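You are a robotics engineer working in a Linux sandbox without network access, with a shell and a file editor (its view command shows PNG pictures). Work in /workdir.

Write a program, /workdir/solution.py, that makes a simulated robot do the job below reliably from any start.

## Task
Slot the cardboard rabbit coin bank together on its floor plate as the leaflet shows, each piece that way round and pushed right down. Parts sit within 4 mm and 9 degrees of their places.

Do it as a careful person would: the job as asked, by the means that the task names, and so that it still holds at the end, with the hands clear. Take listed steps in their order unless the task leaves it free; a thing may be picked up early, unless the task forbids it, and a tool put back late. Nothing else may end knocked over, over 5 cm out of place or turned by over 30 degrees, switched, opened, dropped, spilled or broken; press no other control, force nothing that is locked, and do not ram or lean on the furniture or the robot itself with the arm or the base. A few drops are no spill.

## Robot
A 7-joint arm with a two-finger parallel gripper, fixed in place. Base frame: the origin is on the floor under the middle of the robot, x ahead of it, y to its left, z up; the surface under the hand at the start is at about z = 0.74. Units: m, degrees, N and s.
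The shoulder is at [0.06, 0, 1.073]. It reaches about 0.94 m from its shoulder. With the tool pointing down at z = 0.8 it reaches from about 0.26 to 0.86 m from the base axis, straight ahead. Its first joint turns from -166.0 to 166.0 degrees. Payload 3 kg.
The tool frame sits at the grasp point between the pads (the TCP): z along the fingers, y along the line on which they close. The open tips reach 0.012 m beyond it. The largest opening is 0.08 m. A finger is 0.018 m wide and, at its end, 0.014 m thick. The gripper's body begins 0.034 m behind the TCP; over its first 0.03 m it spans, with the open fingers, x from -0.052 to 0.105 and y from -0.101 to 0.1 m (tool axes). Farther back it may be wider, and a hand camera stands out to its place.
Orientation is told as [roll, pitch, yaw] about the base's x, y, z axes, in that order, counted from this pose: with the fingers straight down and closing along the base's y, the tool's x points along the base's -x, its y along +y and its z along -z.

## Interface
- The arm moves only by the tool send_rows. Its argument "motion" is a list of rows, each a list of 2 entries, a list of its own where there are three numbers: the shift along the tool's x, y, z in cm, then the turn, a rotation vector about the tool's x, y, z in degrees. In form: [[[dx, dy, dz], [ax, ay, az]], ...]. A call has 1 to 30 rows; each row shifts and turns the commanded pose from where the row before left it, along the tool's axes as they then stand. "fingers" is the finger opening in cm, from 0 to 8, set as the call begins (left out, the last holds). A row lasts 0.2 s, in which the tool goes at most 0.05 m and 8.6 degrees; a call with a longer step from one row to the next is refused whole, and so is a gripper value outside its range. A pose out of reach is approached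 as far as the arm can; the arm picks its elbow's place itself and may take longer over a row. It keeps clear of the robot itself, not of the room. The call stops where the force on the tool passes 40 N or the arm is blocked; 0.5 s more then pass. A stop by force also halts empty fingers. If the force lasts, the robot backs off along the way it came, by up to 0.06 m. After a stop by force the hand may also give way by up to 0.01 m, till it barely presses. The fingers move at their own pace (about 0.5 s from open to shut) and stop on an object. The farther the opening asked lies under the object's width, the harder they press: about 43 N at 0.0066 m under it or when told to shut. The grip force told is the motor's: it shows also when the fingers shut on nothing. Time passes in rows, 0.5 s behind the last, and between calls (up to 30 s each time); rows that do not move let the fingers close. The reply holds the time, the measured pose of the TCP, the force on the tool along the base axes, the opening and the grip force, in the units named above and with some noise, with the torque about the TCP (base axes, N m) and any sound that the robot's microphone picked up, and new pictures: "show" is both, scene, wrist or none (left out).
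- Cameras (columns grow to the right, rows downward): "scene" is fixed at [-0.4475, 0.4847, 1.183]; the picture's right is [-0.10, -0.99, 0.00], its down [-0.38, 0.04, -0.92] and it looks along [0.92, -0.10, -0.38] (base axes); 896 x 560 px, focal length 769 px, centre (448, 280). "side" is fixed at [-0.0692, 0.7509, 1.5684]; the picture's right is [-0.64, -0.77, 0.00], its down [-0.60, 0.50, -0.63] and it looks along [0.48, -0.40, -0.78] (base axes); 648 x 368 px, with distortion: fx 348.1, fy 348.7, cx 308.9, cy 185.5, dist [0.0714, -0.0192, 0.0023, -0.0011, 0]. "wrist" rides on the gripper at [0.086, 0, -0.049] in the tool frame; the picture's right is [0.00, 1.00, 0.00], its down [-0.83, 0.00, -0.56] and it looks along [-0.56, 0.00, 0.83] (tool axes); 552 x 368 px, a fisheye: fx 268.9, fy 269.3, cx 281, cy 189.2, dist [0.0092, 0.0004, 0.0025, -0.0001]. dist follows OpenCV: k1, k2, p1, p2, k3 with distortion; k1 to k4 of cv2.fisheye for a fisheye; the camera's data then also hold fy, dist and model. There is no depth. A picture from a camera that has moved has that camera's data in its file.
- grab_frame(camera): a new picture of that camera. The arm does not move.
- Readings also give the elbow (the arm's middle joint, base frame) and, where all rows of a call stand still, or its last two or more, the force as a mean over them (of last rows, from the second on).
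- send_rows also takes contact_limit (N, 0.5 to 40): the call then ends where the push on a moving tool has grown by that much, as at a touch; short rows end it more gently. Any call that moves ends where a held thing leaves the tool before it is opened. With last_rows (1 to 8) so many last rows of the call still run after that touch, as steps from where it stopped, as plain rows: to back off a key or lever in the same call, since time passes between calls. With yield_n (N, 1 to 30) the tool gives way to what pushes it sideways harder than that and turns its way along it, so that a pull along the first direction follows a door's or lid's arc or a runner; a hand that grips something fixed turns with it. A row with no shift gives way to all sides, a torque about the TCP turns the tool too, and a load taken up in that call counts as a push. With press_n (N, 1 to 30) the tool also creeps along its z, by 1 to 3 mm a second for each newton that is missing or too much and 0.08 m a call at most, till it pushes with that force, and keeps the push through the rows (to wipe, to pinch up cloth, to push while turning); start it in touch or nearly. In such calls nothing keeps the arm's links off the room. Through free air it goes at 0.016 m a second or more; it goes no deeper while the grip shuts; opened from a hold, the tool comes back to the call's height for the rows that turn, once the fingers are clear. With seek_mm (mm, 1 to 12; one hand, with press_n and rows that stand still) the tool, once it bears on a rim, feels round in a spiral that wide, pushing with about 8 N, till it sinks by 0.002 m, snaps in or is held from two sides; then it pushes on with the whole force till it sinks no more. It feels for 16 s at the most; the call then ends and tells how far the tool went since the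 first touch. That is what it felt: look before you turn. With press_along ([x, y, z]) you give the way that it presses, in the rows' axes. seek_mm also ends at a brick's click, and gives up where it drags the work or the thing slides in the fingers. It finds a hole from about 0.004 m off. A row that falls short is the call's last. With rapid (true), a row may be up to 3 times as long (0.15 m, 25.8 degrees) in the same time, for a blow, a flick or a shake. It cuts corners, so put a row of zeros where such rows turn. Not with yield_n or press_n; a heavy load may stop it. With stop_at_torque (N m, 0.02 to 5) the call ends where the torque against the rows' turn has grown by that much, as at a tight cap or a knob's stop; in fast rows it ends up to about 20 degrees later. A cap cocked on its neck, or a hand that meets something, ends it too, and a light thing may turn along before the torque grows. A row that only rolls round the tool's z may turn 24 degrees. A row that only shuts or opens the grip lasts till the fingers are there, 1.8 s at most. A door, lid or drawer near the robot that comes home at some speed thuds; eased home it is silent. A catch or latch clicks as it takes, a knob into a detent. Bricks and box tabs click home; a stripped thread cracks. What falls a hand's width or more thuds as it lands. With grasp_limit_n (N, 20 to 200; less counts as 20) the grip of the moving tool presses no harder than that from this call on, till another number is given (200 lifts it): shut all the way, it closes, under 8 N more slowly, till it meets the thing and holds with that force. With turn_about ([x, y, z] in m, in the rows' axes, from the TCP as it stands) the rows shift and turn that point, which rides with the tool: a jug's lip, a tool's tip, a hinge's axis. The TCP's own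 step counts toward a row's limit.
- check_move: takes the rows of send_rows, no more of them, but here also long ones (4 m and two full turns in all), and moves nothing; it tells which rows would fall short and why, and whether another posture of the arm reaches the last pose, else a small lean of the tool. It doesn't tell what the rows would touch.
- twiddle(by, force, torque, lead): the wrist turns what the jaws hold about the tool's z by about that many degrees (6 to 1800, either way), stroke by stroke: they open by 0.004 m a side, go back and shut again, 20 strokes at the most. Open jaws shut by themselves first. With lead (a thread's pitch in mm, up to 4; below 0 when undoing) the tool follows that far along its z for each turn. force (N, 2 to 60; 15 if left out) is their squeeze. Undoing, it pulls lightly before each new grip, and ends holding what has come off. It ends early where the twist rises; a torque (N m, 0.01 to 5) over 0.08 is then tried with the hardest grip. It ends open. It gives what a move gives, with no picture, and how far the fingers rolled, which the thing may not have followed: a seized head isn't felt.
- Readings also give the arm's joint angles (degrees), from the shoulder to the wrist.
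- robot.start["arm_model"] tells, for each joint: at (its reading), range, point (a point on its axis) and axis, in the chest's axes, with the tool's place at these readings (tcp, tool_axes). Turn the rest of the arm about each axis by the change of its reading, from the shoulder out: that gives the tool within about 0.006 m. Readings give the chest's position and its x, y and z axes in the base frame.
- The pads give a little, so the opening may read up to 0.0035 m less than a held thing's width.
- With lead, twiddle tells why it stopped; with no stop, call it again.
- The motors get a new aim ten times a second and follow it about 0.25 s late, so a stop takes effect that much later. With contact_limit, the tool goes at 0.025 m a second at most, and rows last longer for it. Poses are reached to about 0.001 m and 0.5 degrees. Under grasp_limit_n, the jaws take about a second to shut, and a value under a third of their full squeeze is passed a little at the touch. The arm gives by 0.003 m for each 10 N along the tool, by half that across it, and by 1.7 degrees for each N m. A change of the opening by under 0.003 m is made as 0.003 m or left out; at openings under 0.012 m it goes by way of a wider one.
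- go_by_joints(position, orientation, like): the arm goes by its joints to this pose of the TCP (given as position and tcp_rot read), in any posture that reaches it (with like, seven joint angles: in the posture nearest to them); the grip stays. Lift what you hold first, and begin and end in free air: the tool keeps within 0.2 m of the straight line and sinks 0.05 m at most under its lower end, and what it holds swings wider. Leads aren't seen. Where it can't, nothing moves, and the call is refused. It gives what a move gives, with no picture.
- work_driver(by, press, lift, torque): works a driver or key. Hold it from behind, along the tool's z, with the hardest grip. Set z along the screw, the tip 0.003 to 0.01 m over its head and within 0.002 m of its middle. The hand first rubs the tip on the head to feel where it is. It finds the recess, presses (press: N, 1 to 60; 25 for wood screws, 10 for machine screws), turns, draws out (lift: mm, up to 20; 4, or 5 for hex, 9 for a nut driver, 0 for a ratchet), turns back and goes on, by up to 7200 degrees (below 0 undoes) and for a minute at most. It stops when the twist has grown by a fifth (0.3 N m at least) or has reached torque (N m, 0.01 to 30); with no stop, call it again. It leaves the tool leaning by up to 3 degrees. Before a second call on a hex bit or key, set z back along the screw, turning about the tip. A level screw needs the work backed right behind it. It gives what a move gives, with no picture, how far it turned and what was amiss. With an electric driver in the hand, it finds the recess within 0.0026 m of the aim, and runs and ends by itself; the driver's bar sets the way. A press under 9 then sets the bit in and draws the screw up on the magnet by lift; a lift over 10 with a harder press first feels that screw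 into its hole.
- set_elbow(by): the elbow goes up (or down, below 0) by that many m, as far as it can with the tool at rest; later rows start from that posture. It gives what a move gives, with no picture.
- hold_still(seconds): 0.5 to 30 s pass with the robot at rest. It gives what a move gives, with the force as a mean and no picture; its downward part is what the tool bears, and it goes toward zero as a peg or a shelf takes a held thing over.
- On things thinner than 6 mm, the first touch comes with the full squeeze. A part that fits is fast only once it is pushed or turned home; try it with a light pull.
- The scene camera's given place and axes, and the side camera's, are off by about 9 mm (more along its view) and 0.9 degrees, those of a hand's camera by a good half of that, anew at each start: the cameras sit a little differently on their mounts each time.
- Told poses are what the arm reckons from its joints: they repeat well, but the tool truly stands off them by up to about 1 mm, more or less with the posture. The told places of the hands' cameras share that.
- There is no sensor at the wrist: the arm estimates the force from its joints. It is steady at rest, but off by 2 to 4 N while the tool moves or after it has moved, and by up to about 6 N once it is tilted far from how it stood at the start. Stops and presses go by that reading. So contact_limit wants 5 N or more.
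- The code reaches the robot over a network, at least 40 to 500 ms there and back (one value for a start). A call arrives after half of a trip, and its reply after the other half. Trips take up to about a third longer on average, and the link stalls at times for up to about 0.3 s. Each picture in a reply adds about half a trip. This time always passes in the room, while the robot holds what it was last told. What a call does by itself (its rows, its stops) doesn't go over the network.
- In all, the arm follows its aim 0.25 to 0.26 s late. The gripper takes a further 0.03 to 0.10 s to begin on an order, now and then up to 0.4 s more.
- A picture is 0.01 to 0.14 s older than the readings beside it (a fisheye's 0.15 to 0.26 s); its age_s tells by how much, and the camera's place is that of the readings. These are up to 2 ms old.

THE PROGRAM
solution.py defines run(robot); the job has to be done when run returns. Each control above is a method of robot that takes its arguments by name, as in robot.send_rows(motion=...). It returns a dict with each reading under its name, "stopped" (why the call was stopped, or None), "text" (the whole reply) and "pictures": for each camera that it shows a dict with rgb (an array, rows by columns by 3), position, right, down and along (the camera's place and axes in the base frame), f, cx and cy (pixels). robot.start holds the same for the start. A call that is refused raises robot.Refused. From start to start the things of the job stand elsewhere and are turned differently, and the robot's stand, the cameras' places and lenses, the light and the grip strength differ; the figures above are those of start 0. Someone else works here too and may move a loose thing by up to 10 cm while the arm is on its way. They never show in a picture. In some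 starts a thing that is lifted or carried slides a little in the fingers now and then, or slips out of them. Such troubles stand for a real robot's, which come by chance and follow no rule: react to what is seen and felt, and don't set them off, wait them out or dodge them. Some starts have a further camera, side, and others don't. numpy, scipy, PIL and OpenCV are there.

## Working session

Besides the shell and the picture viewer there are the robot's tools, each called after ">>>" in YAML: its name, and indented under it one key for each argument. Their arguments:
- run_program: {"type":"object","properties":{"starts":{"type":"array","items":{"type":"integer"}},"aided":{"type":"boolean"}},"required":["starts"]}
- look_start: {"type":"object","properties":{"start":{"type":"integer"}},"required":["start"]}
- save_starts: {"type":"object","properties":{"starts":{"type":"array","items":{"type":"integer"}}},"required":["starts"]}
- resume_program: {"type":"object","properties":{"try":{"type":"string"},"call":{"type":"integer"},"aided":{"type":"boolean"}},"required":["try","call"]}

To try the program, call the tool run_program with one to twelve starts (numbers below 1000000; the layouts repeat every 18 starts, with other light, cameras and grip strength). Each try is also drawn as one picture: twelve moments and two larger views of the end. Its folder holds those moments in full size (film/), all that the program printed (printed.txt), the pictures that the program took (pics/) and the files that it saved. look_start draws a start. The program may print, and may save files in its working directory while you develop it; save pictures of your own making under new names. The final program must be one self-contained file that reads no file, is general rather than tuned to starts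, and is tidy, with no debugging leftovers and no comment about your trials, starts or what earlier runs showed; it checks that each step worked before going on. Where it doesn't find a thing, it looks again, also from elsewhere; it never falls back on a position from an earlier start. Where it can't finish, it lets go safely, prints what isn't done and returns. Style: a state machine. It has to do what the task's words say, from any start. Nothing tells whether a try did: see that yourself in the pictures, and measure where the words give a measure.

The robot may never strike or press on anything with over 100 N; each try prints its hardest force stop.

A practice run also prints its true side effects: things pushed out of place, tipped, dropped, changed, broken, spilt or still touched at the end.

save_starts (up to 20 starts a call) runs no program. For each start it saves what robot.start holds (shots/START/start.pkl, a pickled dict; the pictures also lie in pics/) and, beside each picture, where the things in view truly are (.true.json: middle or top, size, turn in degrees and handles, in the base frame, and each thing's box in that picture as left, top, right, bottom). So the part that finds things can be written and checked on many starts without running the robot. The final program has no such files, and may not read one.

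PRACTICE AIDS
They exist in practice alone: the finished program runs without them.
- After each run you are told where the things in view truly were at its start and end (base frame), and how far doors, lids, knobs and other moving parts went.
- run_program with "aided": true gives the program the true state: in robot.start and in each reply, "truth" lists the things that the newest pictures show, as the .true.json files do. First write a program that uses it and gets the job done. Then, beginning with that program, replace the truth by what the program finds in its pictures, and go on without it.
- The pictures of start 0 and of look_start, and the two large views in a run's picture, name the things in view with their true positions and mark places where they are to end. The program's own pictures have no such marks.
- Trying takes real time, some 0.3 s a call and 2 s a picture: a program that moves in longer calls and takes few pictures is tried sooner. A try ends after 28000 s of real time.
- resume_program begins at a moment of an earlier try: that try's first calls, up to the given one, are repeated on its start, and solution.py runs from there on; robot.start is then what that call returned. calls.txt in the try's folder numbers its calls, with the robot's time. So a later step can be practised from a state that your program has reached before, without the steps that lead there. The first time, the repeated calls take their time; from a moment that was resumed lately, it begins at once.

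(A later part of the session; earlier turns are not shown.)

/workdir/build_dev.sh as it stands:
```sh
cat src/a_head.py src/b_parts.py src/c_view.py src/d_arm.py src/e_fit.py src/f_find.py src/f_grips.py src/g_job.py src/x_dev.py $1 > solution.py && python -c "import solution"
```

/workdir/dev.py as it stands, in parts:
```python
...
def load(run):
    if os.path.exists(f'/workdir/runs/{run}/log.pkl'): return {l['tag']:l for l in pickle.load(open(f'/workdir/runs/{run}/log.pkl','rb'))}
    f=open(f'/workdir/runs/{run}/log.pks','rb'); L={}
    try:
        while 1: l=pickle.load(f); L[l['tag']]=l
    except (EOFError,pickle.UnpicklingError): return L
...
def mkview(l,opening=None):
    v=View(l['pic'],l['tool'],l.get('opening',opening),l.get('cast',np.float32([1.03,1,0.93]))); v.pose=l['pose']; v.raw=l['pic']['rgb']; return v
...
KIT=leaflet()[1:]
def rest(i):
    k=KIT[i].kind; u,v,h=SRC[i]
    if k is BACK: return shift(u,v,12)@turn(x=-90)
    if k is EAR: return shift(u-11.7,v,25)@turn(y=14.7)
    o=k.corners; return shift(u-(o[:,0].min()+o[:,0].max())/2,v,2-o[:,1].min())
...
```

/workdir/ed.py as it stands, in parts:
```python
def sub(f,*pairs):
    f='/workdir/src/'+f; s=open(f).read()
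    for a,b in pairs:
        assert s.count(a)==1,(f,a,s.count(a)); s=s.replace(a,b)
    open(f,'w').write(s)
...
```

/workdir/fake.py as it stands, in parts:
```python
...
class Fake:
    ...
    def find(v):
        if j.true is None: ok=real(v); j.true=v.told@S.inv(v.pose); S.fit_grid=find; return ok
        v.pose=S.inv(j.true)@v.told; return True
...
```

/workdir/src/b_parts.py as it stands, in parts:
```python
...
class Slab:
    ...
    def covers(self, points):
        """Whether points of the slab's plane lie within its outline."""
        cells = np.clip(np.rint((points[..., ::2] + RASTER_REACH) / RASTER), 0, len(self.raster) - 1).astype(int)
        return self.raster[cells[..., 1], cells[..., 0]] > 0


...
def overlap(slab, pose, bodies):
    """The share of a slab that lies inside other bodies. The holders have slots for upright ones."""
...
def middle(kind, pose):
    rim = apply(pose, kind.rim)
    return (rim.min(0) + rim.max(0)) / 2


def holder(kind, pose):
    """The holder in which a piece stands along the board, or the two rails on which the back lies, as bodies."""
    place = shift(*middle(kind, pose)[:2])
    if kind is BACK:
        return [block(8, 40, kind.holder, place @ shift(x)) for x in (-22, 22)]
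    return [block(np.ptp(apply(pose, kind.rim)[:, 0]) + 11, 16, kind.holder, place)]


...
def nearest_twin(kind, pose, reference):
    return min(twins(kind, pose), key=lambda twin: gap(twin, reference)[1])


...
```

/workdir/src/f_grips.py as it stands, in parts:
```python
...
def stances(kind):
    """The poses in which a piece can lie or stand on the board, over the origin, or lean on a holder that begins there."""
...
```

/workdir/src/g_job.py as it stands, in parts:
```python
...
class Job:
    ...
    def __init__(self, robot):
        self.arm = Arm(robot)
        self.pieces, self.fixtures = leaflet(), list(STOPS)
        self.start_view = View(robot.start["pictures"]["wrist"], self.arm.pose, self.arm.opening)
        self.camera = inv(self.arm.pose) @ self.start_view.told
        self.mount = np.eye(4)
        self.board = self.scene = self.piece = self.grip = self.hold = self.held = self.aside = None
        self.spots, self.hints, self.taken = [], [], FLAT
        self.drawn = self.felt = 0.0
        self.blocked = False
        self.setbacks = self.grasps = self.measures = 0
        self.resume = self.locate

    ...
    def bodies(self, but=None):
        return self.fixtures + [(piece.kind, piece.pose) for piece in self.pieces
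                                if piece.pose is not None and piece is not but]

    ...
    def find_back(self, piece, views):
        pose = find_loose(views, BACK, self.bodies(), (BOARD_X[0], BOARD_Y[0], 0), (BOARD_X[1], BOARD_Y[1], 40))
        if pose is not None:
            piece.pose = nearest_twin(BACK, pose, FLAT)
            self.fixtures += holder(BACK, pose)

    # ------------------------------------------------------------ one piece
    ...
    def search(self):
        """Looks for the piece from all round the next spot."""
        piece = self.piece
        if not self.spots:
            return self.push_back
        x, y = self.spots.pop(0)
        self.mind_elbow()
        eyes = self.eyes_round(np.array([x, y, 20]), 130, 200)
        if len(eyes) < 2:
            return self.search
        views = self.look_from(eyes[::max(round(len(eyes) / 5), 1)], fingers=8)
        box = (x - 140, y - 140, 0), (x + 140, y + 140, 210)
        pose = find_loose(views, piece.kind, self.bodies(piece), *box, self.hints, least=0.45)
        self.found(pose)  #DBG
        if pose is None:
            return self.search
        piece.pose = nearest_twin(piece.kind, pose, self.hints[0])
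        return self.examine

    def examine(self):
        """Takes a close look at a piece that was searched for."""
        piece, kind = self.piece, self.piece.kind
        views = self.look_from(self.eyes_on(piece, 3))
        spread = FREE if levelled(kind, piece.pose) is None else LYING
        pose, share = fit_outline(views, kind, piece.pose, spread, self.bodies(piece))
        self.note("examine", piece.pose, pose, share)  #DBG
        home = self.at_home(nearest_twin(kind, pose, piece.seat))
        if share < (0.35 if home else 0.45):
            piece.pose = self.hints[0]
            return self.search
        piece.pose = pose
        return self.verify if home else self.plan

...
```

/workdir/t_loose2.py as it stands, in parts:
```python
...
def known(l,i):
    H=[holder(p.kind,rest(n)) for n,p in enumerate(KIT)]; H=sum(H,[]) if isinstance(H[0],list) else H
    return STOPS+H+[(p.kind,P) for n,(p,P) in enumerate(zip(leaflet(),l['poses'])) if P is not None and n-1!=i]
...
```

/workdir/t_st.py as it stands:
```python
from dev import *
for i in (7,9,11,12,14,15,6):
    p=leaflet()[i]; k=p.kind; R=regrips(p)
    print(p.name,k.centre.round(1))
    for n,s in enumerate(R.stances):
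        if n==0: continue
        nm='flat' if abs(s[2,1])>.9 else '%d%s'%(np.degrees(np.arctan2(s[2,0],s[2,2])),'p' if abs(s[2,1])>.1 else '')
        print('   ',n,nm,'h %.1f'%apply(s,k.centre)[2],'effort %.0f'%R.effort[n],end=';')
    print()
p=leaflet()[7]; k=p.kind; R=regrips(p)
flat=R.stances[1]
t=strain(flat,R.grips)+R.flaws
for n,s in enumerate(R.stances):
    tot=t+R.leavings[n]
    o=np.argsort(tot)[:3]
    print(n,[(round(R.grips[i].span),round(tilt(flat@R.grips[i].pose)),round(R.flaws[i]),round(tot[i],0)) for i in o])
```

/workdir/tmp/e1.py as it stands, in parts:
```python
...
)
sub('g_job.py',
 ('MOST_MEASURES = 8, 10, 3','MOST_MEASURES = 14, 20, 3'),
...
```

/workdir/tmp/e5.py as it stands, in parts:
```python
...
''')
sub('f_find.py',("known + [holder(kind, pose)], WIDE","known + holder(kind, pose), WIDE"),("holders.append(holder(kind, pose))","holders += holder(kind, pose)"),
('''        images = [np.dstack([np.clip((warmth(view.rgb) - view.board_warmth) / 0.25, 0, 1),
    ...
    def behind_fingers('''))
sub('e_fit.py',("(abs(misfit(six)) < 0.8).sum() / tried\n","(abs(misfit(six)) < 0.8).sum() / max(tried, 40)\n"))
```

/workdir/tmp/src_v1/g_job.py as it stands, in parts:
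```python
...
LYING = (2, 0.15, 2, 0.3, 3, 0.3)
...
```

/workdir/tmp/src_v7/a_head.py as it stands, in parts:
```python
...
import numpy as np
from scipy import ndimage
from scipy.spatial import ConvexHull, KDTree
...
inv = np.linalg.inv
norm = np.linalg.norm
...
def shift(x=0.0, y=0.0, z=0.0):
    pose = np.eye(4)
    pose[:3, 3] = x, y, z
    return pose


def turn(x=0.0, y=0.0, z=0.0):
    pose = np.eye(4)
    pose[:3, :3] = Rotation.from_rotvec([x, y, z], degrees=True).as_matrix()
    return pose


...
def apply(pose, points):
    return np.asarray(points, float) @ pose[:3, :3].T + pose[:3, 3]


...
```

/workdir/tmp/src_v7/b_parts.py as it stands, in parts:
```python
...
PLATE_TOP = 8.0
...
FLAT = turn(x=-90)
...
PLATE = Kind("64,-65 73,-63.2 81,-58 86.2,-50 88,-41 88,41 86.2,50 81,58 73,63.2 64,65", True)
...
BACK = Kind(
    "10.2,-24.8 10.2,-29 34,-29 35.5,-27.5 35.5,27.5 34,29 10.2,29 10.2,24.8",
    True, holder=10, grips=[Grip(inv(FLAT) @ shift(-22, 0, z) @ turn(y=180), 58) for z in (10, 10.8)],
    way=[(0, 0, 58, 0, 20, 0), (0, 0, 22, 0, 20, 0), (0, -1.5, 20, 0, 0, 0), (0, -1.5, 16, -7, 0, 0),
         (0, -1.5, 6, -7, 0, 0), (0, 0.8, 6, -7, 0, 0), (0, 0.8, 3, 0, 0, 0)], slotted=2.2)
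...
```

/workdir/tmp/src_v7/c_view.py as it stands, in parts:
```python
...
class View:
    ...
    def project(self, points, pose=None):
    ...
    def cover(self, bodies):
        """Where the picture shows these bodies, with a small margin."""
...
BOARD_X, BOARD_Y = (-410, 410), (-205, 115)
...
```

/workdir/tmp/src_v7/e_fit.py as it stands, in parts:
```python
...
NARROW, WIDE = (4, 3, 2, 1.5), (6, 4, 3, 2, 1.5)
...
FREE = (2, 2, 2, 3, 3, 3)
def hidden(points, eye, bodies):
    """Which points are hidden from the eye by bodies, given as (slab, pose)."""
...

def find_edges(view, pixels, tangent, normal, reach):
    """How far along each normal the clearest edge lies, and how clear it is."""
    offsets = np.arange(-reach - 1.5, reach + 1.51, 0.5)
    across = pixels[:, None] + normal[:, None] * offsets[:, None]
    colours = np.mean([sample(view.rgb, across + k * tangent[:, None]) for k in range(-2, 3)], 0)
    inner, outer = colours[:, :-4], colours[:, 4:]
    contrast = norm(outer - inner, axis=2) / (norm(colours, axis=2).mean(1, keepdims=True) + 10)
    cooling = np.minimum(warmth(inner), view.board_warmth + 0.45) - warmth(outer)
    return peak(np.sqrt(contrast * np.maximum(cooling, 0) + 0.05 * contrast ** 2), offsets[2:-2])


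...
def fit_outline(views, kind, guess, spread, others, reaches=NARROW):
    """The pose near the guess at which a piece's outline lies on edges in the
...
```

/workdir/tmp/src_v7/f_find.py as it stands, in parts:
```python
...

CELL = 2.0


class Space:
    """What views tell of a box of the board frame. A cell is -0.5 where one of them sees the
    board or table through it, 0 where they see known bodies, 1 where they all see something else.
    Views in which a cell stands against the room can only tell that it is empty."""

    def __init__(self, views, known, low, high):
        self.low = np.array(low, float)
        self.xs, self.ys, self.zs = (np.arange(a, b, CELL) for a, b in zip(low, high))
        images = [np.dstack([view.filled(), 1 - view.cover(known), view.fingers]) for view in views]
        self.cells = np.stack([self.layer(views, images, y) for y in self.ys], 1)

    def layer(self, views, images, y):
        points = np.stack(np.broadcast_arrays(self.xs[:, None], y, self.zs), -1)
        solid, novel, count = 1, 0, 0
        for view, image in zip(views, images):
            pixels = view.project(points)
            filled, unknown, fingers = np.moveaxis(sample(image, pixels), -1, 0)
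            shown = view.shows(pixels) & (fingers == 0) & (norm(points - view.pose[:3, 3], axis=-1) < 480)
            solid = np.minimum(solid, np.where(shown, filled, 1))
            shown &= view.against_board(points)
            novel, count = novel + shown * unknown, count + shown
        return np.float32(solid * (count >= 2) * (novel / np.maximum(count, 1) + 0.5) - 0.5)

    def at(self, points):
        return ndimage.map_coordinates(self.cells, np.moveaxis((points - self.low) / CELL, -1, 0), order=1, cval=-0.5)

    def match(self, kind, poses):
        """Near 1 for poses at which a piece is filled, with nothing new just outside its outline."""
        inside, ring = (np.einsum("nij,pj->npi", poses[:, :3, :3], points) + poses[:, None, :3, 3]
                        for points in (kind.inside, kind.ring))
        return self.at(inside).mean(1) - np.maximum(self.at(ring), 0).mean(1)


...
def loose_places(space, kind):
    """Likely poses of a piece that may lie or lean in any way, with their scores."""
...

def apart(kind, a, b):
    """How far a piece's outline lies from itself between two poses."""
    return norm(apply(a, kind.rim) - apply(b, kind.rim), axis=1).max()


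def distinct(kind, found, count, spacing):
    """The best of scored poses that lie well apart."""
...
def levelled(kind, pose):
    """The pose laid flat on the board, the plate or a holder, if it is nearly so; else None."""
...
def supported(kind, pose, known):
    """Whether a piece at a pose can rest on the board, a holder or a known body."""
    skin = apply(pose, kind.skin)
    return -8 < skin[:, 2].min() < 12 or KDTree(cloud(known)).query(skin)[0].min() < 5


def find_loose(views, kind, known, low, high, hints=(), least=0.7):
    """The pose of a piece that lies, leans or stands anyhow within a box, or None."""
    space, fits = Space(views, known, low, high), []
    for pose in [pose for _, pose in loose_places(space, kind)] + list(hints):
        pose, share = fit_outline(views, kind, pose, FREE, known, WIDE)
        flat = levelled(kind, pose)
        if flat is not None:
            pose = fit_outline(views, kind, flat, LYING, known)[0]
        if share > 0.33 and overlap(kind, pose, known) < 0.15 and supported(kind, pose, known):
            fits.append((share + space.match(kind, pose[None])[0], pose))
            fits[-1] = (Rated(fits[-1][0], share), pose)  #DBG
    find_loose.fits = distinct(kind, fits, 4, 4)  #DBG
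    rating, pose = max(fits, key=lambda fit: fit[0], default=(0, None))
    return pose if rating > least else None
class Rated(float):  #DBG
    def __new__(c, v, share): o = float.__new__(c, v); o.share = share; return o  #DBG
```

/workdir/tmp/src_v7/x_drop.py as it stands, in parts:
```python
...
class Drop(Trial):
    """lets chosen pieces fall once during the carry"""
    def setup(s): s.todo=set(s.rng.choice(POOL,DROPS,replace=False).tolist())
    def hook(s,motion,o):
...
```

View /workdir/v/crop.png

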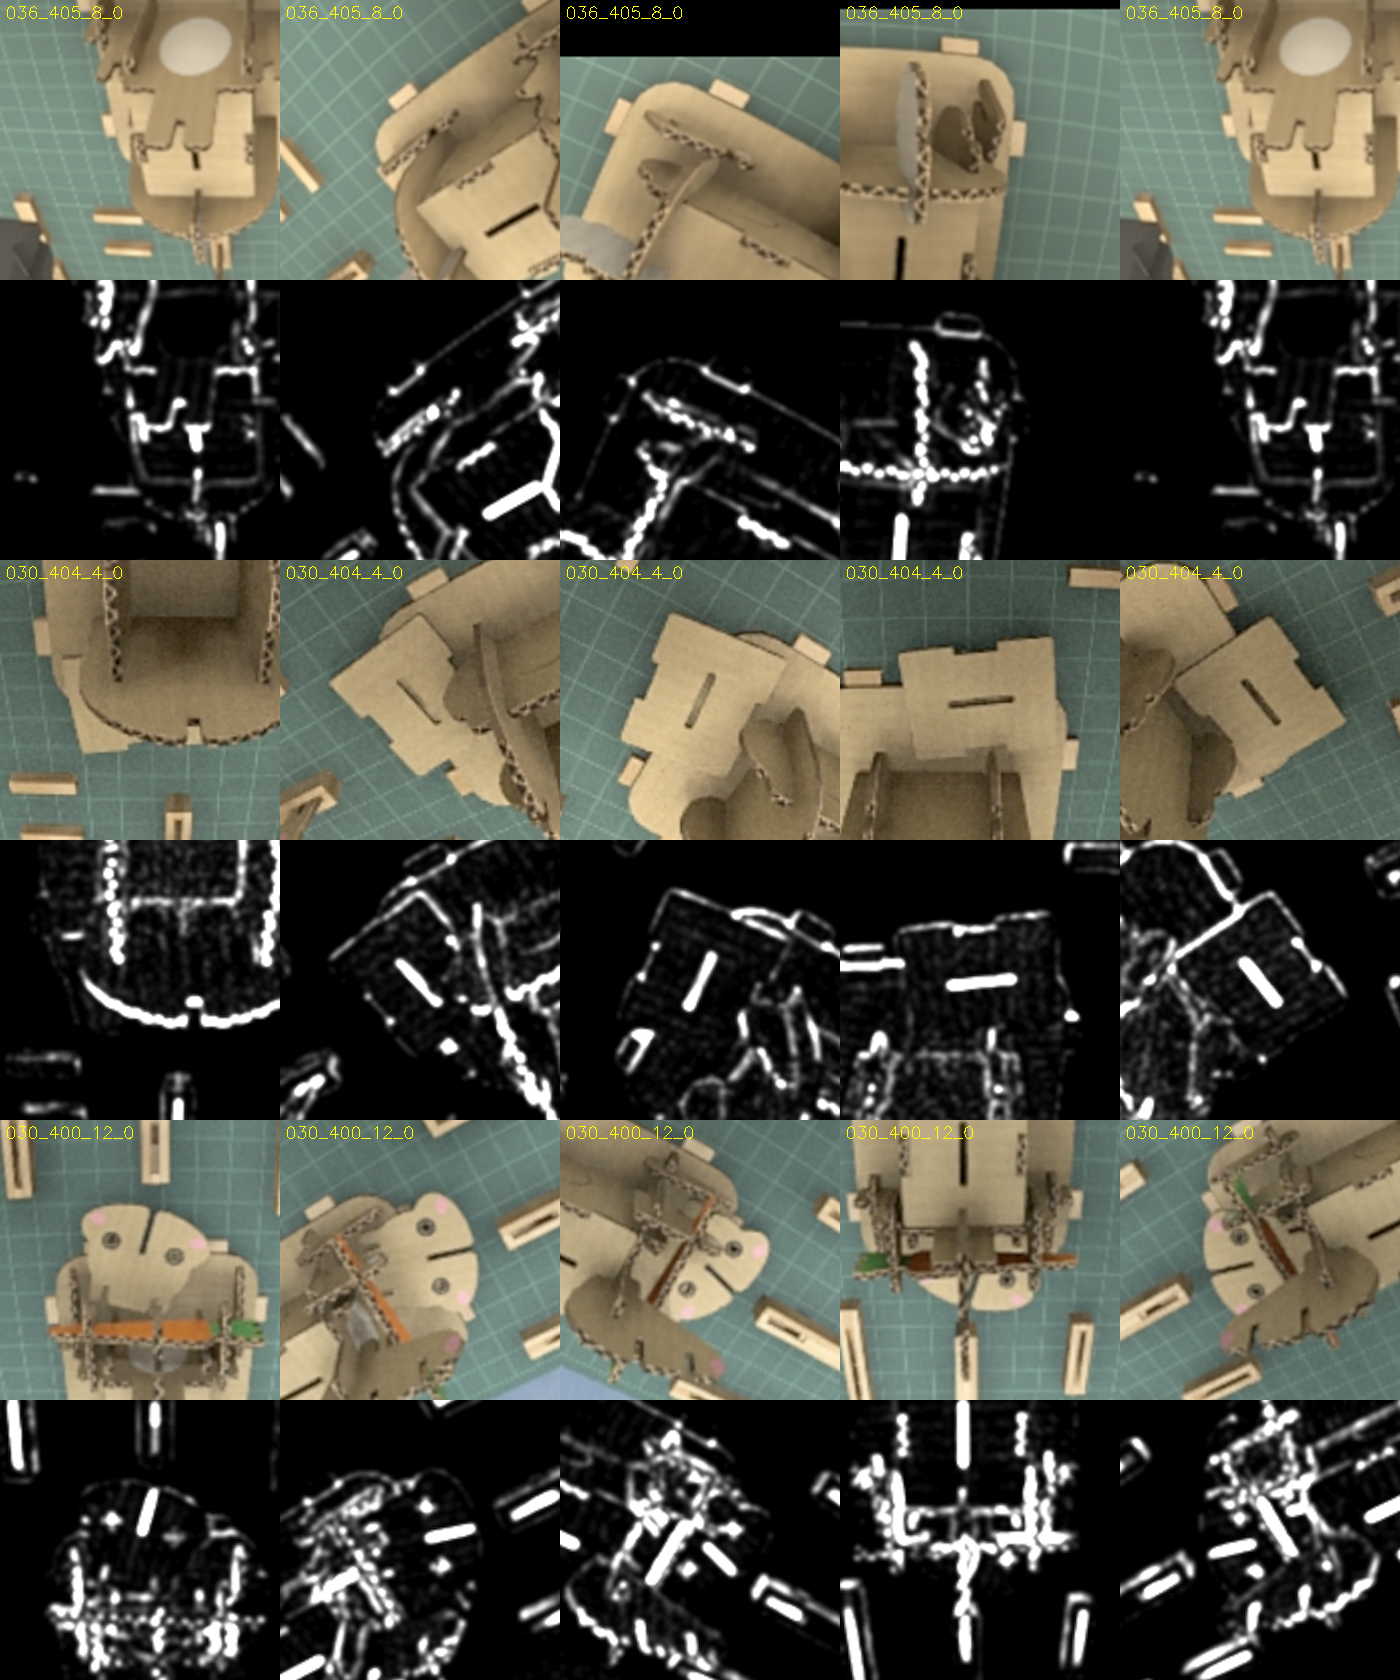

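```bash
cd /workdir && export OMP_NUM_THREADS=1 && cat > tmp/e2.py <<'E'
from ed import *
sub('e_fit.py',
 ('''def find_edges(view''','''def new_flutes(view, known):
    """From 0 to 1 as a view shows the dark specks of a cut edge that is not one of the known pieces'."""
    specks = cv2.morphologyEx(view.grey, cv2.MORPH_BLACKHAT, np.ones((5, 5))) * (1 - view.green)
    old = view.cover([(slab, pose) for slab, pose in known if not isinstance(slab, Kind) and slab.half > 4])
    for kind, pose in known:
        if isinstance(kind, Kind):
            rims = apply(pose, np.vstack([kind.rim + kind.outward + (0, y, 0) for y in (-1.5, 1.5)]))
            for pixel in view.project(rims[~hidden(rims, view.pose[:3, 3], known)]):
                cv2.circle(old, np.int32(pixel.round()), 3, 1, -1)
    return np.clip(cv2.GaussianBlur(specks * (1 - old), (0, 0), 1.5) / 0.12 - 0.2, 0, 1)


def find_edges(view'''))
sub('f_find.py',
 ('''    Views in which a cell stands against the room can only tell that it is empty."""''',
  '''    Views in which a cell stands against the room can only tell that it is empty.
    `flutes` tells for each cell how many of the views show a new cut edge there."""'''),
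 ('view.cover(known), view.fingers])','view.cover(known), view.fingers, new_flutes(view, known)])'),
 ('self.cells = np.stack([self.layer(views, images, y) for y in self.ys], 1)','self.cells, self.flutes = np.stack([self.layer(views, images, y) for y in self.ys], 2)'),
 ('solid, novel, count = 1, 0, 0','solid, novel, flutes, count = 1, 0, 0, 0'),
 ('filled, unknown, fingers = np','filled, unknown, fingers, fluted = np'),
 ('novel, count = novel + shown * unknown, count + shown','novel, flutes, count = novel + shown * unknown, flutes + shown * fluted, count + shown'),
 ('''        return np.float32(solid * (count >= 2) * (novel / np.maximum(count, 1) + 0.5) - 0.5)

    def at(self, points):
        return ndimage.map_coordinates(self.cells, np.moveaxis((points - self.low) / CELL, -1, 0), order=1, cval=-0.5)
''','''        solid, count = solid * (count >= 2), np.maximum(count, 1)
        return np.float32([solid * (novel / count + 0.5) - 0.5, solid * np.maximum(flutes - 0.7, 0) / count])

    def at(self, points, flutes=False):
        return ndimage.map_coordinates(self.flutes if flutes else self.cells, np.moveaxis((points - self.low) / CELL, -1, 0),
                                       order=1, cval=0 if flutes else -0.5)
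'''),
 ('''        inside, ring = (np.einsum("nij,pj->npi", poses[:, :3, :3], points) + poses[:, None, :3, 3]
                        for points in (kind.inside, kind.ring))
        return self.at(inside).mean(1) - np.maximum(self.at(ring), 0).mean(1)
''','''        inside, ring, rim = (np.einsum("nij,pj->npi", poses[:, :3, :3], points) + poses[:, None, :3, 3]
                             for points in (kind.inside, kind.ring, kind.rim[::2]))
        return self.at(inside).mean(1) - np.maximum(self.at(ring), 0).mean(1) + FLUTES * self.at(rim, True).mean(1)
'''),
 ('CELL = 2.0\n','CELL, FLUTES = 2.0, 2.0\n'),
 ('''def apart(kind''','''def places_on_plate(space, kind):
    """Likely poses of a piece that lies flat or stands upright on the floor plate, with their scores."""
    reach, found = 40, []
    fields = np.pad([space.cells, -np.maximum(space.cells, 0), FLUTES * space.flutes], [(0, 0), (reach,) * 2, (reach,) * 2, (0, 0)])
    windows = sliding_window_view(np.moveaxis(fields, 3, 1).copy(), space.cells.shape[:2], (2, 3))
    on_plate = PLATE.covers(np.stack(np.broadcast_arrays(space.xs[:, None], 0, space.ys), -1) / 1.1)
    for stance, yaw in product(stances(kind), range(0, 360, 10)) if on_plate.any() else ():
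        pose, score = shift(z=PLATE_TOP) @ turn(z=yaw) @ stance, 0
        for window, points in zip(windows, (kind.inside, kind.ring, kind.rim[::2])):
            i, j, k = np.int32(apply(pose, points) / CELL + (reach + 0.5, reach + 0.5, 0.5)).T
            score = score + window[k, i, j].mean(0)
        i, j = np.unravel_index(np.where(on_plate, score, -1).argmax(), score.shape)
        found.append((score[i, j], shift(space.xs[i], space.ys[j]) @ pose))
    return distinct(kind, found, 10, 6)


def apart(kind'''),
 ('in loose_places(space, kind)] + list','in loose_places(space, kind) + places_on_plate(space, kind)] + list'),
)
sub('a_head.py',('from scipy import ndimage','from numpy.lib.stride_tricks import sliding_window_view\nfrom scipy import ndimage'))
E
PYTHONPATH=. python tmp/e2.py; mkdir -p tmp/eps_all; cat > t_loose3.py <<'E'
from dev import *
import sys,time
from multiprocessing import Pool
from t_loose2 import known
def one(f):
    i,ls,(x,y),T=pickle.load(open(f,'rb')); k=KIT[i].kind; t=time.time(); vs=[mkview(l) for l in ls]
    find_loose(vs,k,known(ls[-1],i),(x-140,y-140,0),(x+140,y+140,210),[rest(i)]+[shift(z=h)@KIT[i].seat for h in np.arange(0,k.entry+8,5)],0.45)
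    c=(k.rim.min(0)+k.rim.max(0))/2
    F=[(r,min(norm(middle(k,P)-T),norm(apply(P,c)-T))) for r,P in find_loose.fits]
    ok=bool(F) and F[0][1]<4
    return ok,'%s %-14s %-8s %s %s'%('ok ' if ok else 'BAD',f[8:-4],KIT[i].name[-8:],T.round().astype(int),' '.join('%.2f/%.2f@%.0f'%(r,r.share,d) for r,d in F[:2 if ok else 3])),float(F[0][0]) if F else 0,time.time()-t
if __name__=='__main__':
    fs=sorted(glob.glob('tmp/eps/*.pkl')); plate=lambda f:(abs(pickle.load(open(f,'rb'))[3][:2])<(105,80)).all()
    fs=[f for f in fs if plate(f)] if sys.argv[1]=='plate' else [f for f in fs if not plate(f)][::int(sys.argv[1])]
    R=Pool(2).map(one,fs,1)
    print('\n'.join(r[1] for r in R if not r[0] or r[2]<0.9 or sys.argv[1]=='plate')); print(sum(r[0] for r in R),'of',len(R),'t',np.mean([r[3] for r in R]).round(1))
E
python t_loose3.py plate
```

```text
ok  027_404_8_0    far paw  [-65  37  39] 0.95/0.53@4 0.73/0.45@11
ok  027_405_8_0    far paw  [-66  36  38] 0.86/0.50@3 0.63/0.39@9
ok  027_410_10_0   carrot   [-61   7  71] 1.06/0.61@2 0.04/0.54@249
BAD 029_400_6_0    far foot [-24  50  18] 1.12/0.55@6 1.05/0.34@127 0.65/0.33@5
ok  029_404_5_0    tail     [55  1 93] 1.08/0.60@1
ok  030_400_12_0   face     [-85 -10  11] 1.38/0.78@1 1.38/0.78@1
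BAD 030_402_8_0    far paw  [  0 -19  90] -0.17/0.33@222
ok  030_403_0_0    ar flank [-65  46  48] 1.45/0.78@1 1.18/0.59@12
ok  030_404_10_0   carrot   [-63  -1  65] 1.24/0.73@1
ok  030_404_4_0    back     [ 82 -21  10] 1.13/0.75@1 1.06/0.69@1
ok  030_410_0_0    ar flank [ 5 27 41] 1.66/0.75@0 1.31/0.51@0
ok  030_411_1_0    ar flank [  7 -13  43] 1.19/0.61@2 0.96/0.45@13
ok  036_400_8_4    far paw  [ 35 -78   6] 1.98/0.75@2 1.14/0.35@6
ok  036_401_6_0    far foot [-102  -30   19] 1.37/0.68@2 1.37/0.68@2
ok  036_401_7_0    ear foot [-86 -69  14] 2.03/0.85@0 1.90/0.72@1
ok  036_402_6_0    far foot [-87 -10  22] 1.28/0.74@1 1.24/0.73@2
ok  036_403_13_46  whiskers [-79  -1 106] 0.65/0.49@1 0.64/0.34@32
ok  036_405_8_0    far paw  [ 47 -45  21] 0.75/0.49@4 0.59/0.33@1
16 of 18 t 12.9
```

```bash
cd /workdir && export OMP_NUM_THREADS=1 && cat > tmp/e3.py <<'E'
from ed import *
s=open('src/f_find.py').read()
a=s.index('def places_on_plate'); b=s.index('def apart(kind')
s=s[:a]+'''def places_on(space, kind, floor, where):
    """Likely poses of a piece that lies flat or stands upright on a level piece, with their scores."""
    spots = np.stack(np.broadcast_arrays(space.xs[:, None], space.ys, where[2, 3]), -1)
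    under = np.argwhere(floor.covers(apply(inv(where), spots) / 1.1))
    if not len(under):
        return []
    reach, found = 40, []
    first, last = under.min(0), under.max(0) + 1
    fields = [np.pad(np.moveaxis(field, 2, 0), [(0, 2 * reach), (reach, reach), (reach, reach)])
              for field in (space.cells, -np.maximum(space.cells, 0), FLUTES * space.flutes)]
    for stance, yaw in product(stances(kind), range(0, 360, 10)):
        pose, score = shift(z=where[2, 3] + floor.half) @ turn(z=yaw) @ stance, 0
        for field, points in zip(fields, (kind.inside, kind.ring, kind.rim[::2])):
            i, j, k = np.int32(apply(pose, points) / CELL + (*first + reach, 0) + 0.5).T
            score = score + sliding_window_view(field, last - first, (1, 2))[k, i, j].mean(0)
        i, j = first + np.unravel_index(score.argmax(), score.shape)
        found.append((score.max(), shift(space.xs[i], space.ys[j]) @ pose))
    return distinct(kind, found, 10, 6)


'''+s[b:]
a=s.index('def find_loose'); b=s.index('class Rated')
s=s[:a]+'''def find_loose(views, kind, known, low, high, hints=(), least=0.7):
    """The likely poses of a piece that lies, leans or stands anyhow within a box, the likeliest first."""
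    space, fits = Space(views, known, low, high), []
    places = loose_places(space, kind)
    for slab, pose in known:
        if slab in (PLATE, BACK):
            places += places_on(space, kind, slab, pose)
    for pose in [pose for _, pose in places] + list(hints):
        pose, share = fit_outline(views, kind, pose, FREE, known, WIDE)
        flat = levelled(kind, pose)
        if flat is not None:
            pose = fit_outline(views, kind, flat, LYING, known)[0]
        if share > 0.33 and overlap(kind, pose, known) < 0.15 and supported(kind, pose, known):
            fits.append((share + space.match(kind, pose[None])[0], pose))
            fits[-1] = (Rated(fits[-1][0], share), pose)  #DBG
    find_loose.fits = distinct(kind, fits, 4, 4)  #DBG
    return [pose for rating, pose in distinct(kind, fits, 3, 4) if rating > least]
'''+s[b:]
open('src/f_find.py','w').write(s)
sub('g_job.py',
 ('''        pose = find_loose(views, BACK, self.bodies(), (BOARD_X[0], BOARD_Y[0], 0), (BOARD_X[1], BOARD_Y[1], 40))
        if pose is not None:
            piece.pose = nearest_twin(BACK, pose, FLAT)
            self.fixtures += holder(BACK, pose)
''','''        poses = find_loose(views, BACK, self.bodies(), (BOARD_X[0], BOARD_Y[0], 0), (BOARD_X[1], BOARD_Y[1], 40))
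        if poses:
            piece.pose = nearest_twin(BACK, poses[0], FLAT)
            self.fixtures += holder(BACK, piece.pose)
'''),
 ('''        pose = find_loose(views, piece.kind, self.bodies(piece), *box, self.hints, least=0.45)
        self.found(pose)  #DBG
        if pose is None:
            return self.search
        piece.pose = nearest_twin(piece.kind, pose, self.hints[0])
        return self.examine
''','''        self.finds = find_loose(views, piece.kind, self.bodies(piece), *box, self.hints, least=0.45)
        self.found(None)  #DBG
        return self.examine
'''),
 ('''        """Takes a close look at a piece that was searched for."""
        piece, kind = self.piece, self.piece.kind
''','''        """Takes a close look at the likeliest find."""
        piece, kind = self.piece, self.piece.kind
        if not self.finds:
            return self.search
        piece.pose = nearest_twin(kind, self.finds.pop(0), self.hints[0])
'''),
 ('''            piece.pose = self.hints[0]
            return self.search
''','''            piece.pose = self.hints[0]
            return self.examine
'''),
 ('self.spots, self.hints, self.taken = [], [], FLAT','self.spots, self.hints, self.finds, self.taken = [], [], [], FLAT'),
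)
E
PYTHONPATH=. python tmp/e3.py; python t_loose3.py plate; python t_st.py
```

```text
ok  027_404_8_0    far paw  [-65  37  39] 0.95/0.53@4 0.73/0.45@11
ok  027_405_8_0    far paw  [-66  36  38] 0.86/0.50@3 0.63/0.39@9
ok  027_410_10_0   carrot   [-61   7  71] 1.06/0.61@2 0.04/0.54@249
BAD 029_400_6_0    far foot [-24  50  18] 1.12/0.55@6 1.05/0.34@127 0.65/0.33@5
ok  029_404_5_0    tail     [55  1 93] 1.08/0.60@1
ok  030_400_12_0   face     [-85 -10  11] 1.38/0.78@1 1.38/0.78@1
ok  030_402_8_0    far paw  [  0 -19  90] 0.94/0.50@1 -0.17/0.33@222
ok  030_403_0_0    ar flank [-65  46  48] 1.45/0.78@1 1.18/0.59@12
ok  030_404_10_0   carrot   [-63  -1  65] 1.24/0.73@1
ok  030_404_4_0    back     [ 82 -21  10] 1.13/0.75@1 1.06/0.69@1
ok  030_410_0_0    ar flank [ 5 27 41] 1.66/0.75@0 1.31/0.51@0
ok  030_411_1_0    ar flank [  7 -13  43] 1.19/0.61@2 0.96/0.45@13
ok  036_400_8_4    far paw  [ 35 -78   6] 1.98/0.75@2 1.14/0.35@6
ok  036_401_6_0    far foot [-102  -30   19] 1.37/0.68@2 1.37/0.68@2
ok  036_401_7_0    ear foot [-86 -69  14] 2.03/0.85@0 1.90/0.72@1
ok  036_402_6_0    far foot [-87 -10  22] 1.28/0.74@1 1.24/0.73@2
ok  036_403_13_46  whiskers [-79  -1 106] 0.65/0.49@1 0.64/0.34@32
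ok  036_405_8_0    far paw  [ 47 -45  21] 0.75/0.49@4 0.59/0.33@1
17 of 18 t 12.8
far foot [-13.2   0.   -2.1]
    1 flat h 2.0 effort 118;    2 flat h 2.0 effort 118;    3 160 h 11.5 effort inf;    4 160p h 11.6 effort inf;    5 160p h 11.6 effort inf;    6 0 h 12.0 effort 3;    7 0p h 12.1 effort 3;    8 0p h 12.1 effort 3;    9 -74 h 25.9 effort 73;
far paw [-12.1   0.   -1. ]
    1 flat h 2.0 effort 180;    2 flat h 2.0 effort 158;    3 -89 h 23.3 effort 115;    4 -177 h 16.7 effort 193;    5 -177p h 16.6 effort 201;    6 -177p h 16.6 effort 201;    7 29 h 16.4 effort 3;    8 29p h 16.3 effort 71;    9 29p h 16.3 effort 71;
carrot [4.2 0.  2.6]
    1 flat h 2.0 effort 196;    2 flat h 2.0 effort 196;    3 -94 h 54.1 effort 80;    4 171 h 12.0 effort 153;    5 171p h 12.1 effort 230;    6 171p h 12.1 effort 230;    7 4 h 11.8 effort 2;    8 4p h 11.9 effort 2;    9 4p h 11.9 effort 2;    10 -84 h 54.1 effort 73;
muzzle [-14.5   0.    5.5]
    1 flat h 2.0 effort 122;    2 flat h 2.0 effort 122;    3 38 h 32.5 effort 4;    4 -72 h 34.8 effort 90;    5 -122 h 38.8 effort 137;
whiskers [ 0.  0. -7.]
    1 flat h 2.0 effort 106;    2 flat h 2.0 effort 106;    3 0 h 14.2 effort 0;    4 0p h 14.2 effort 2;    5 0p h 14.2 effort 2;    6 -180 h 18.3 effort inf;
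far ear [ 3.8  0.  25.2]
    1 flat h 2.0 effort 118;    2 flat h 2.0 effort 118;    3 -2 h 47.2 effort 0;    4 -78 h 14.6 effort 68;    5 -78p h 14.6 effort 80;    6 -78p h 14.6 effort 80;    7 94 h 14.5 effort 73;    8 94p h 14.5 effort 87;    9 94p h 14.5 effort 87;
tail [15.9  0.  -7.8]
    1 flat h 2.0 effort 134;    2 flat h 2.0 effort 134;    3 89 h 26.9 effort 66;    4 35 h 19.5 effort 1;    5 -28 h 25.5 effort 14;    6 -71 h 26.5 effort 79;    7 -169 h 18.8 effort 148;
0 [(4, 90, 0, np.float64(inf)), (4, 90, 9, np.float64(inf)), (4, 90, 9, np.float64(inf))]
1 [(26, 0, 31, np.float64(91.0)), (26, 0, 31, np.float64(91.0)), (60, 0, 31, np.float64(91.0))]
2 [(4, 90, 0, np.float64(inf)), (4, 90, 9, np.float64(inf)), (4, 90, 9, np.float64(inf))]
3 [(4, 90, 0, np.float64(inf)), (4, 90, 9, np.float64(inf)), (4, 90, 9, np.float64(inf))]
4 [(60, 50, 60, np.float64(137.0)), (26, 155, 26, np.float64(inf)), (30, 25, 28, np.float64(inf))]
5 [(4, 90, 0, np.float64(inf)), (4, 90, 9, np.float64(inf)), (4, 90, 9, np.float64(inf))]
6 [(4, 90, 0, np.float64(inf)), (4, 90, 9, np.float64(inf)), (4, 90, 9, np.float64(inf))]
7 [(60, 25, 35, np.float64(115.0)), (60, 50, 49, np.float64(123.0)), (26, 155, 26, np.float64(inf))]
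8 [(4, 90, 0, np.float64(inf)), (4, 90, 9, np.float64(inf)), (4, 90, 9, np.float64(inf))]
9 [(4, 90, 0, np.float64(inf)), (4, 90, 9, np.float64(inf)), (4, 90, 9, np.float64(inf))]
```

```bash
cd /workdir && export OMP_NUM_THREADS=1 && timeout 570 python t_loose3.py 2
```

```text
ok  027_400_6_0    far foot [-162 -160   19] 0.70/0.65@1
BAD 027_403_6_0    far foot [-166 -160   20] 1.22/0.35@121 0.66/0.58@1
ok  027_405_7_0    ear foot [-263 -160   19] 0.70/0.65@1
BAD 027_410_10_5   carrot   [-128   17   13] 0.06/0.56@187
BAD 029_316_6_0    far foot [-2 82  6] 0.86/0.42@5 0.82/0.44@5 0.59/0.46@194
BAD 029_402_10_39  carrot   [-290  -80   15] 0.65/0.63@4
ok  030_401_2_0    chest    [185  79  57] 0.86/0.62@1 0.82/0.58@1
BAD 030_404_13_0   whiskers [290 -79  18] 
BAD 030_410_13_0   whiskers [290 -80  18] 0.34/0.41@7 0.09/0.59@388 -0.02/0.48@392
BAD 030_410_7_21   ear foot [-101 -221   -1] -0.03/0.47@170
BAD 036_400_7_10   ear foot [332 -80  19] 2.09/0.82@13 1.91/0.83@14 1.72/0.62@14
BAD 036_400_7_20   ear foot [318 -47   2] 2.01/0.78@14 1.70/0.51@14 1.56/0.52@14
ok  036_404_13_0   whiskers [290 -80  19] 0.44/0.41@3
52 of 61 t 11.4
```

```bash
cd /workdir && export OMP_NUM_THREADS=1 && sed -i 's/least=0.45)/least=0.3)/' src/g_job.py && (python t_plan.py 3 "[6,7,8,9,10,5]" 2 2 & python t_plan.py 8 "[6,7,8,9,10,5]" 2 2; wait)
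```

```text
[  47.73 -641.17  325.75]
far foot   7 flat: E60/49>0p(+3)@-170,-168 ok[F] t25 | flat: E60/0>flat E60/49>0p(+3)@-170,-168 ok[F] t25 | flat: E60/49>0p(+3)@-173,-168 ok[F] t25 | flat: E26/0>flat E59/24>0p(+5)@-123,-173 ok[F] t25
[  47.72 -538.97  320.01]
far foot   9 flat: E26/0>flat E60/49>0p(+3)@-123,-146 ok[F] t25 | flat: E26/0>flat E59/24>0p(+5)@-123,-146 ok[F] t25 | flat: E26/0>flat E59/24>0p(+5)@-123,-173 ok[F] t25 | flat: E60/0>flat E59/24>0p(+5)@-123,-173 ok[F] t25
near foot  9 flat: E26/0>flat E60/49>0p(+3)@-170,-168 ok[F] t25 | flat: E60/0>flat E60/49>0p(+3)@-170,-168 ok[F] t25 | flat: E26/0>flat E60/49>0p(+3)@-173,-168 ok[F] t25 | flat: E60/49>0p(+3)@-173,-168 ok[F] t25
near foot  8 flat: E26/0>flat E60/49>0p(+3)@-123,-146 ok[F] t25 | flat: E59/24>0p(+5)@-123,-146 ok[F] t25 | flat: E60/0>flat E59/24>0p(+5)@-123,-173 ok[F] t25 | flat: E26/0>flat E59/24>0p(+5)@-123,-173 ok[F] t25
far paw    12 flat: E57/0>flat E57/25>29p(+3)@-126,-149 ok[F] t29 | flat: E57/50>29p@197,-98 ok[F] t29 | flat: E57/50>29p@132,-98 F>29 ok t29 | flat: E57/50>29p@132,-98 F>29 ok t29
far paw    16 flat: E57/25>29p(+3)@-126,-149 F>29 ok t29 | flat: E57/0>flat E57/50>29p@197,-98 ok[F] t29 | flat: ok[E51/50] t50 | flat: E46/50>29p(+6)@-170,-166 F>29 ok t29
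near paw   12 flat: E57/0>flat ok[E51/50] t50 | flat: E57/0>flat ok[E51/50] t50 | flat: E57/0>flat E46/50>29p(+6)@132,-98 F>29 ok t29 | flat: E57/25>29p(+3)@-126,-170 ok[F] t29
near paw   20 flat: E57/50>29p@197,-98 ok[F] t29 | flat: E57/0>flat E57/25>29p(+3)@-126,-149 F>29 ok t29 | flat: E52/0>flat E57/25>29p(+3)@-126,-170 ok[F] t29 | flat: E57/0>flat E46/50>29p(+6)@189,-90 F>29 ok t29
carrot     43 flat: E27/24>-84 F>4 ok t17 | flat: E27/0>flat E24/25>-84 F>4 ok t17 | flat: E27/24>-84 F>4 ok t17 | flat: E27/0>flat E27/24>-84 F>4 ok t17
carrot     55 flat: E27/24>-84 F>-94 F>4 ok t17 | flat: E28/24>-84 F>-94 F>4 ok t17 | flat: E24/50>-84 F>4 ok t17 | flat: E24/50>-84 F>4 ok t17
tail       15 flat: E37/50>89 F>35 ok t5 | flat: E41/50>89 F>35 ok t5 | flat: ok[E57/50] t50 | flat: ok[E57/50] t50
tail       23 flat: E41/50>89 F>35 ok t5 | flat: E34/49>-28 ok t58 | flat: E44/49>-28 ok t58 | flat: E41/25>89 F>35 ok t5
```

```bash
cd /workdir && sed -i 's/^POOL=.*/POOL=[5,6,9,11,12,13,14,15]; DROPS=2; SALT=1/; s/replace=False).tolist())$/replace=False).tolist())|{7,8}/' src/x_drop.py && tail -9 src/x_drop.py | head -3 && sh build_dev.sh src/x_drop.py && python -c "import solution"
```

```text
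    """lets chosen pieces fall once during the carry"""
    def setup(s): s.todo=set(s.rng.choice(POOL,DROPS,replace=False).tolist())|{7,8}
    def hook(s,motion,o):
```

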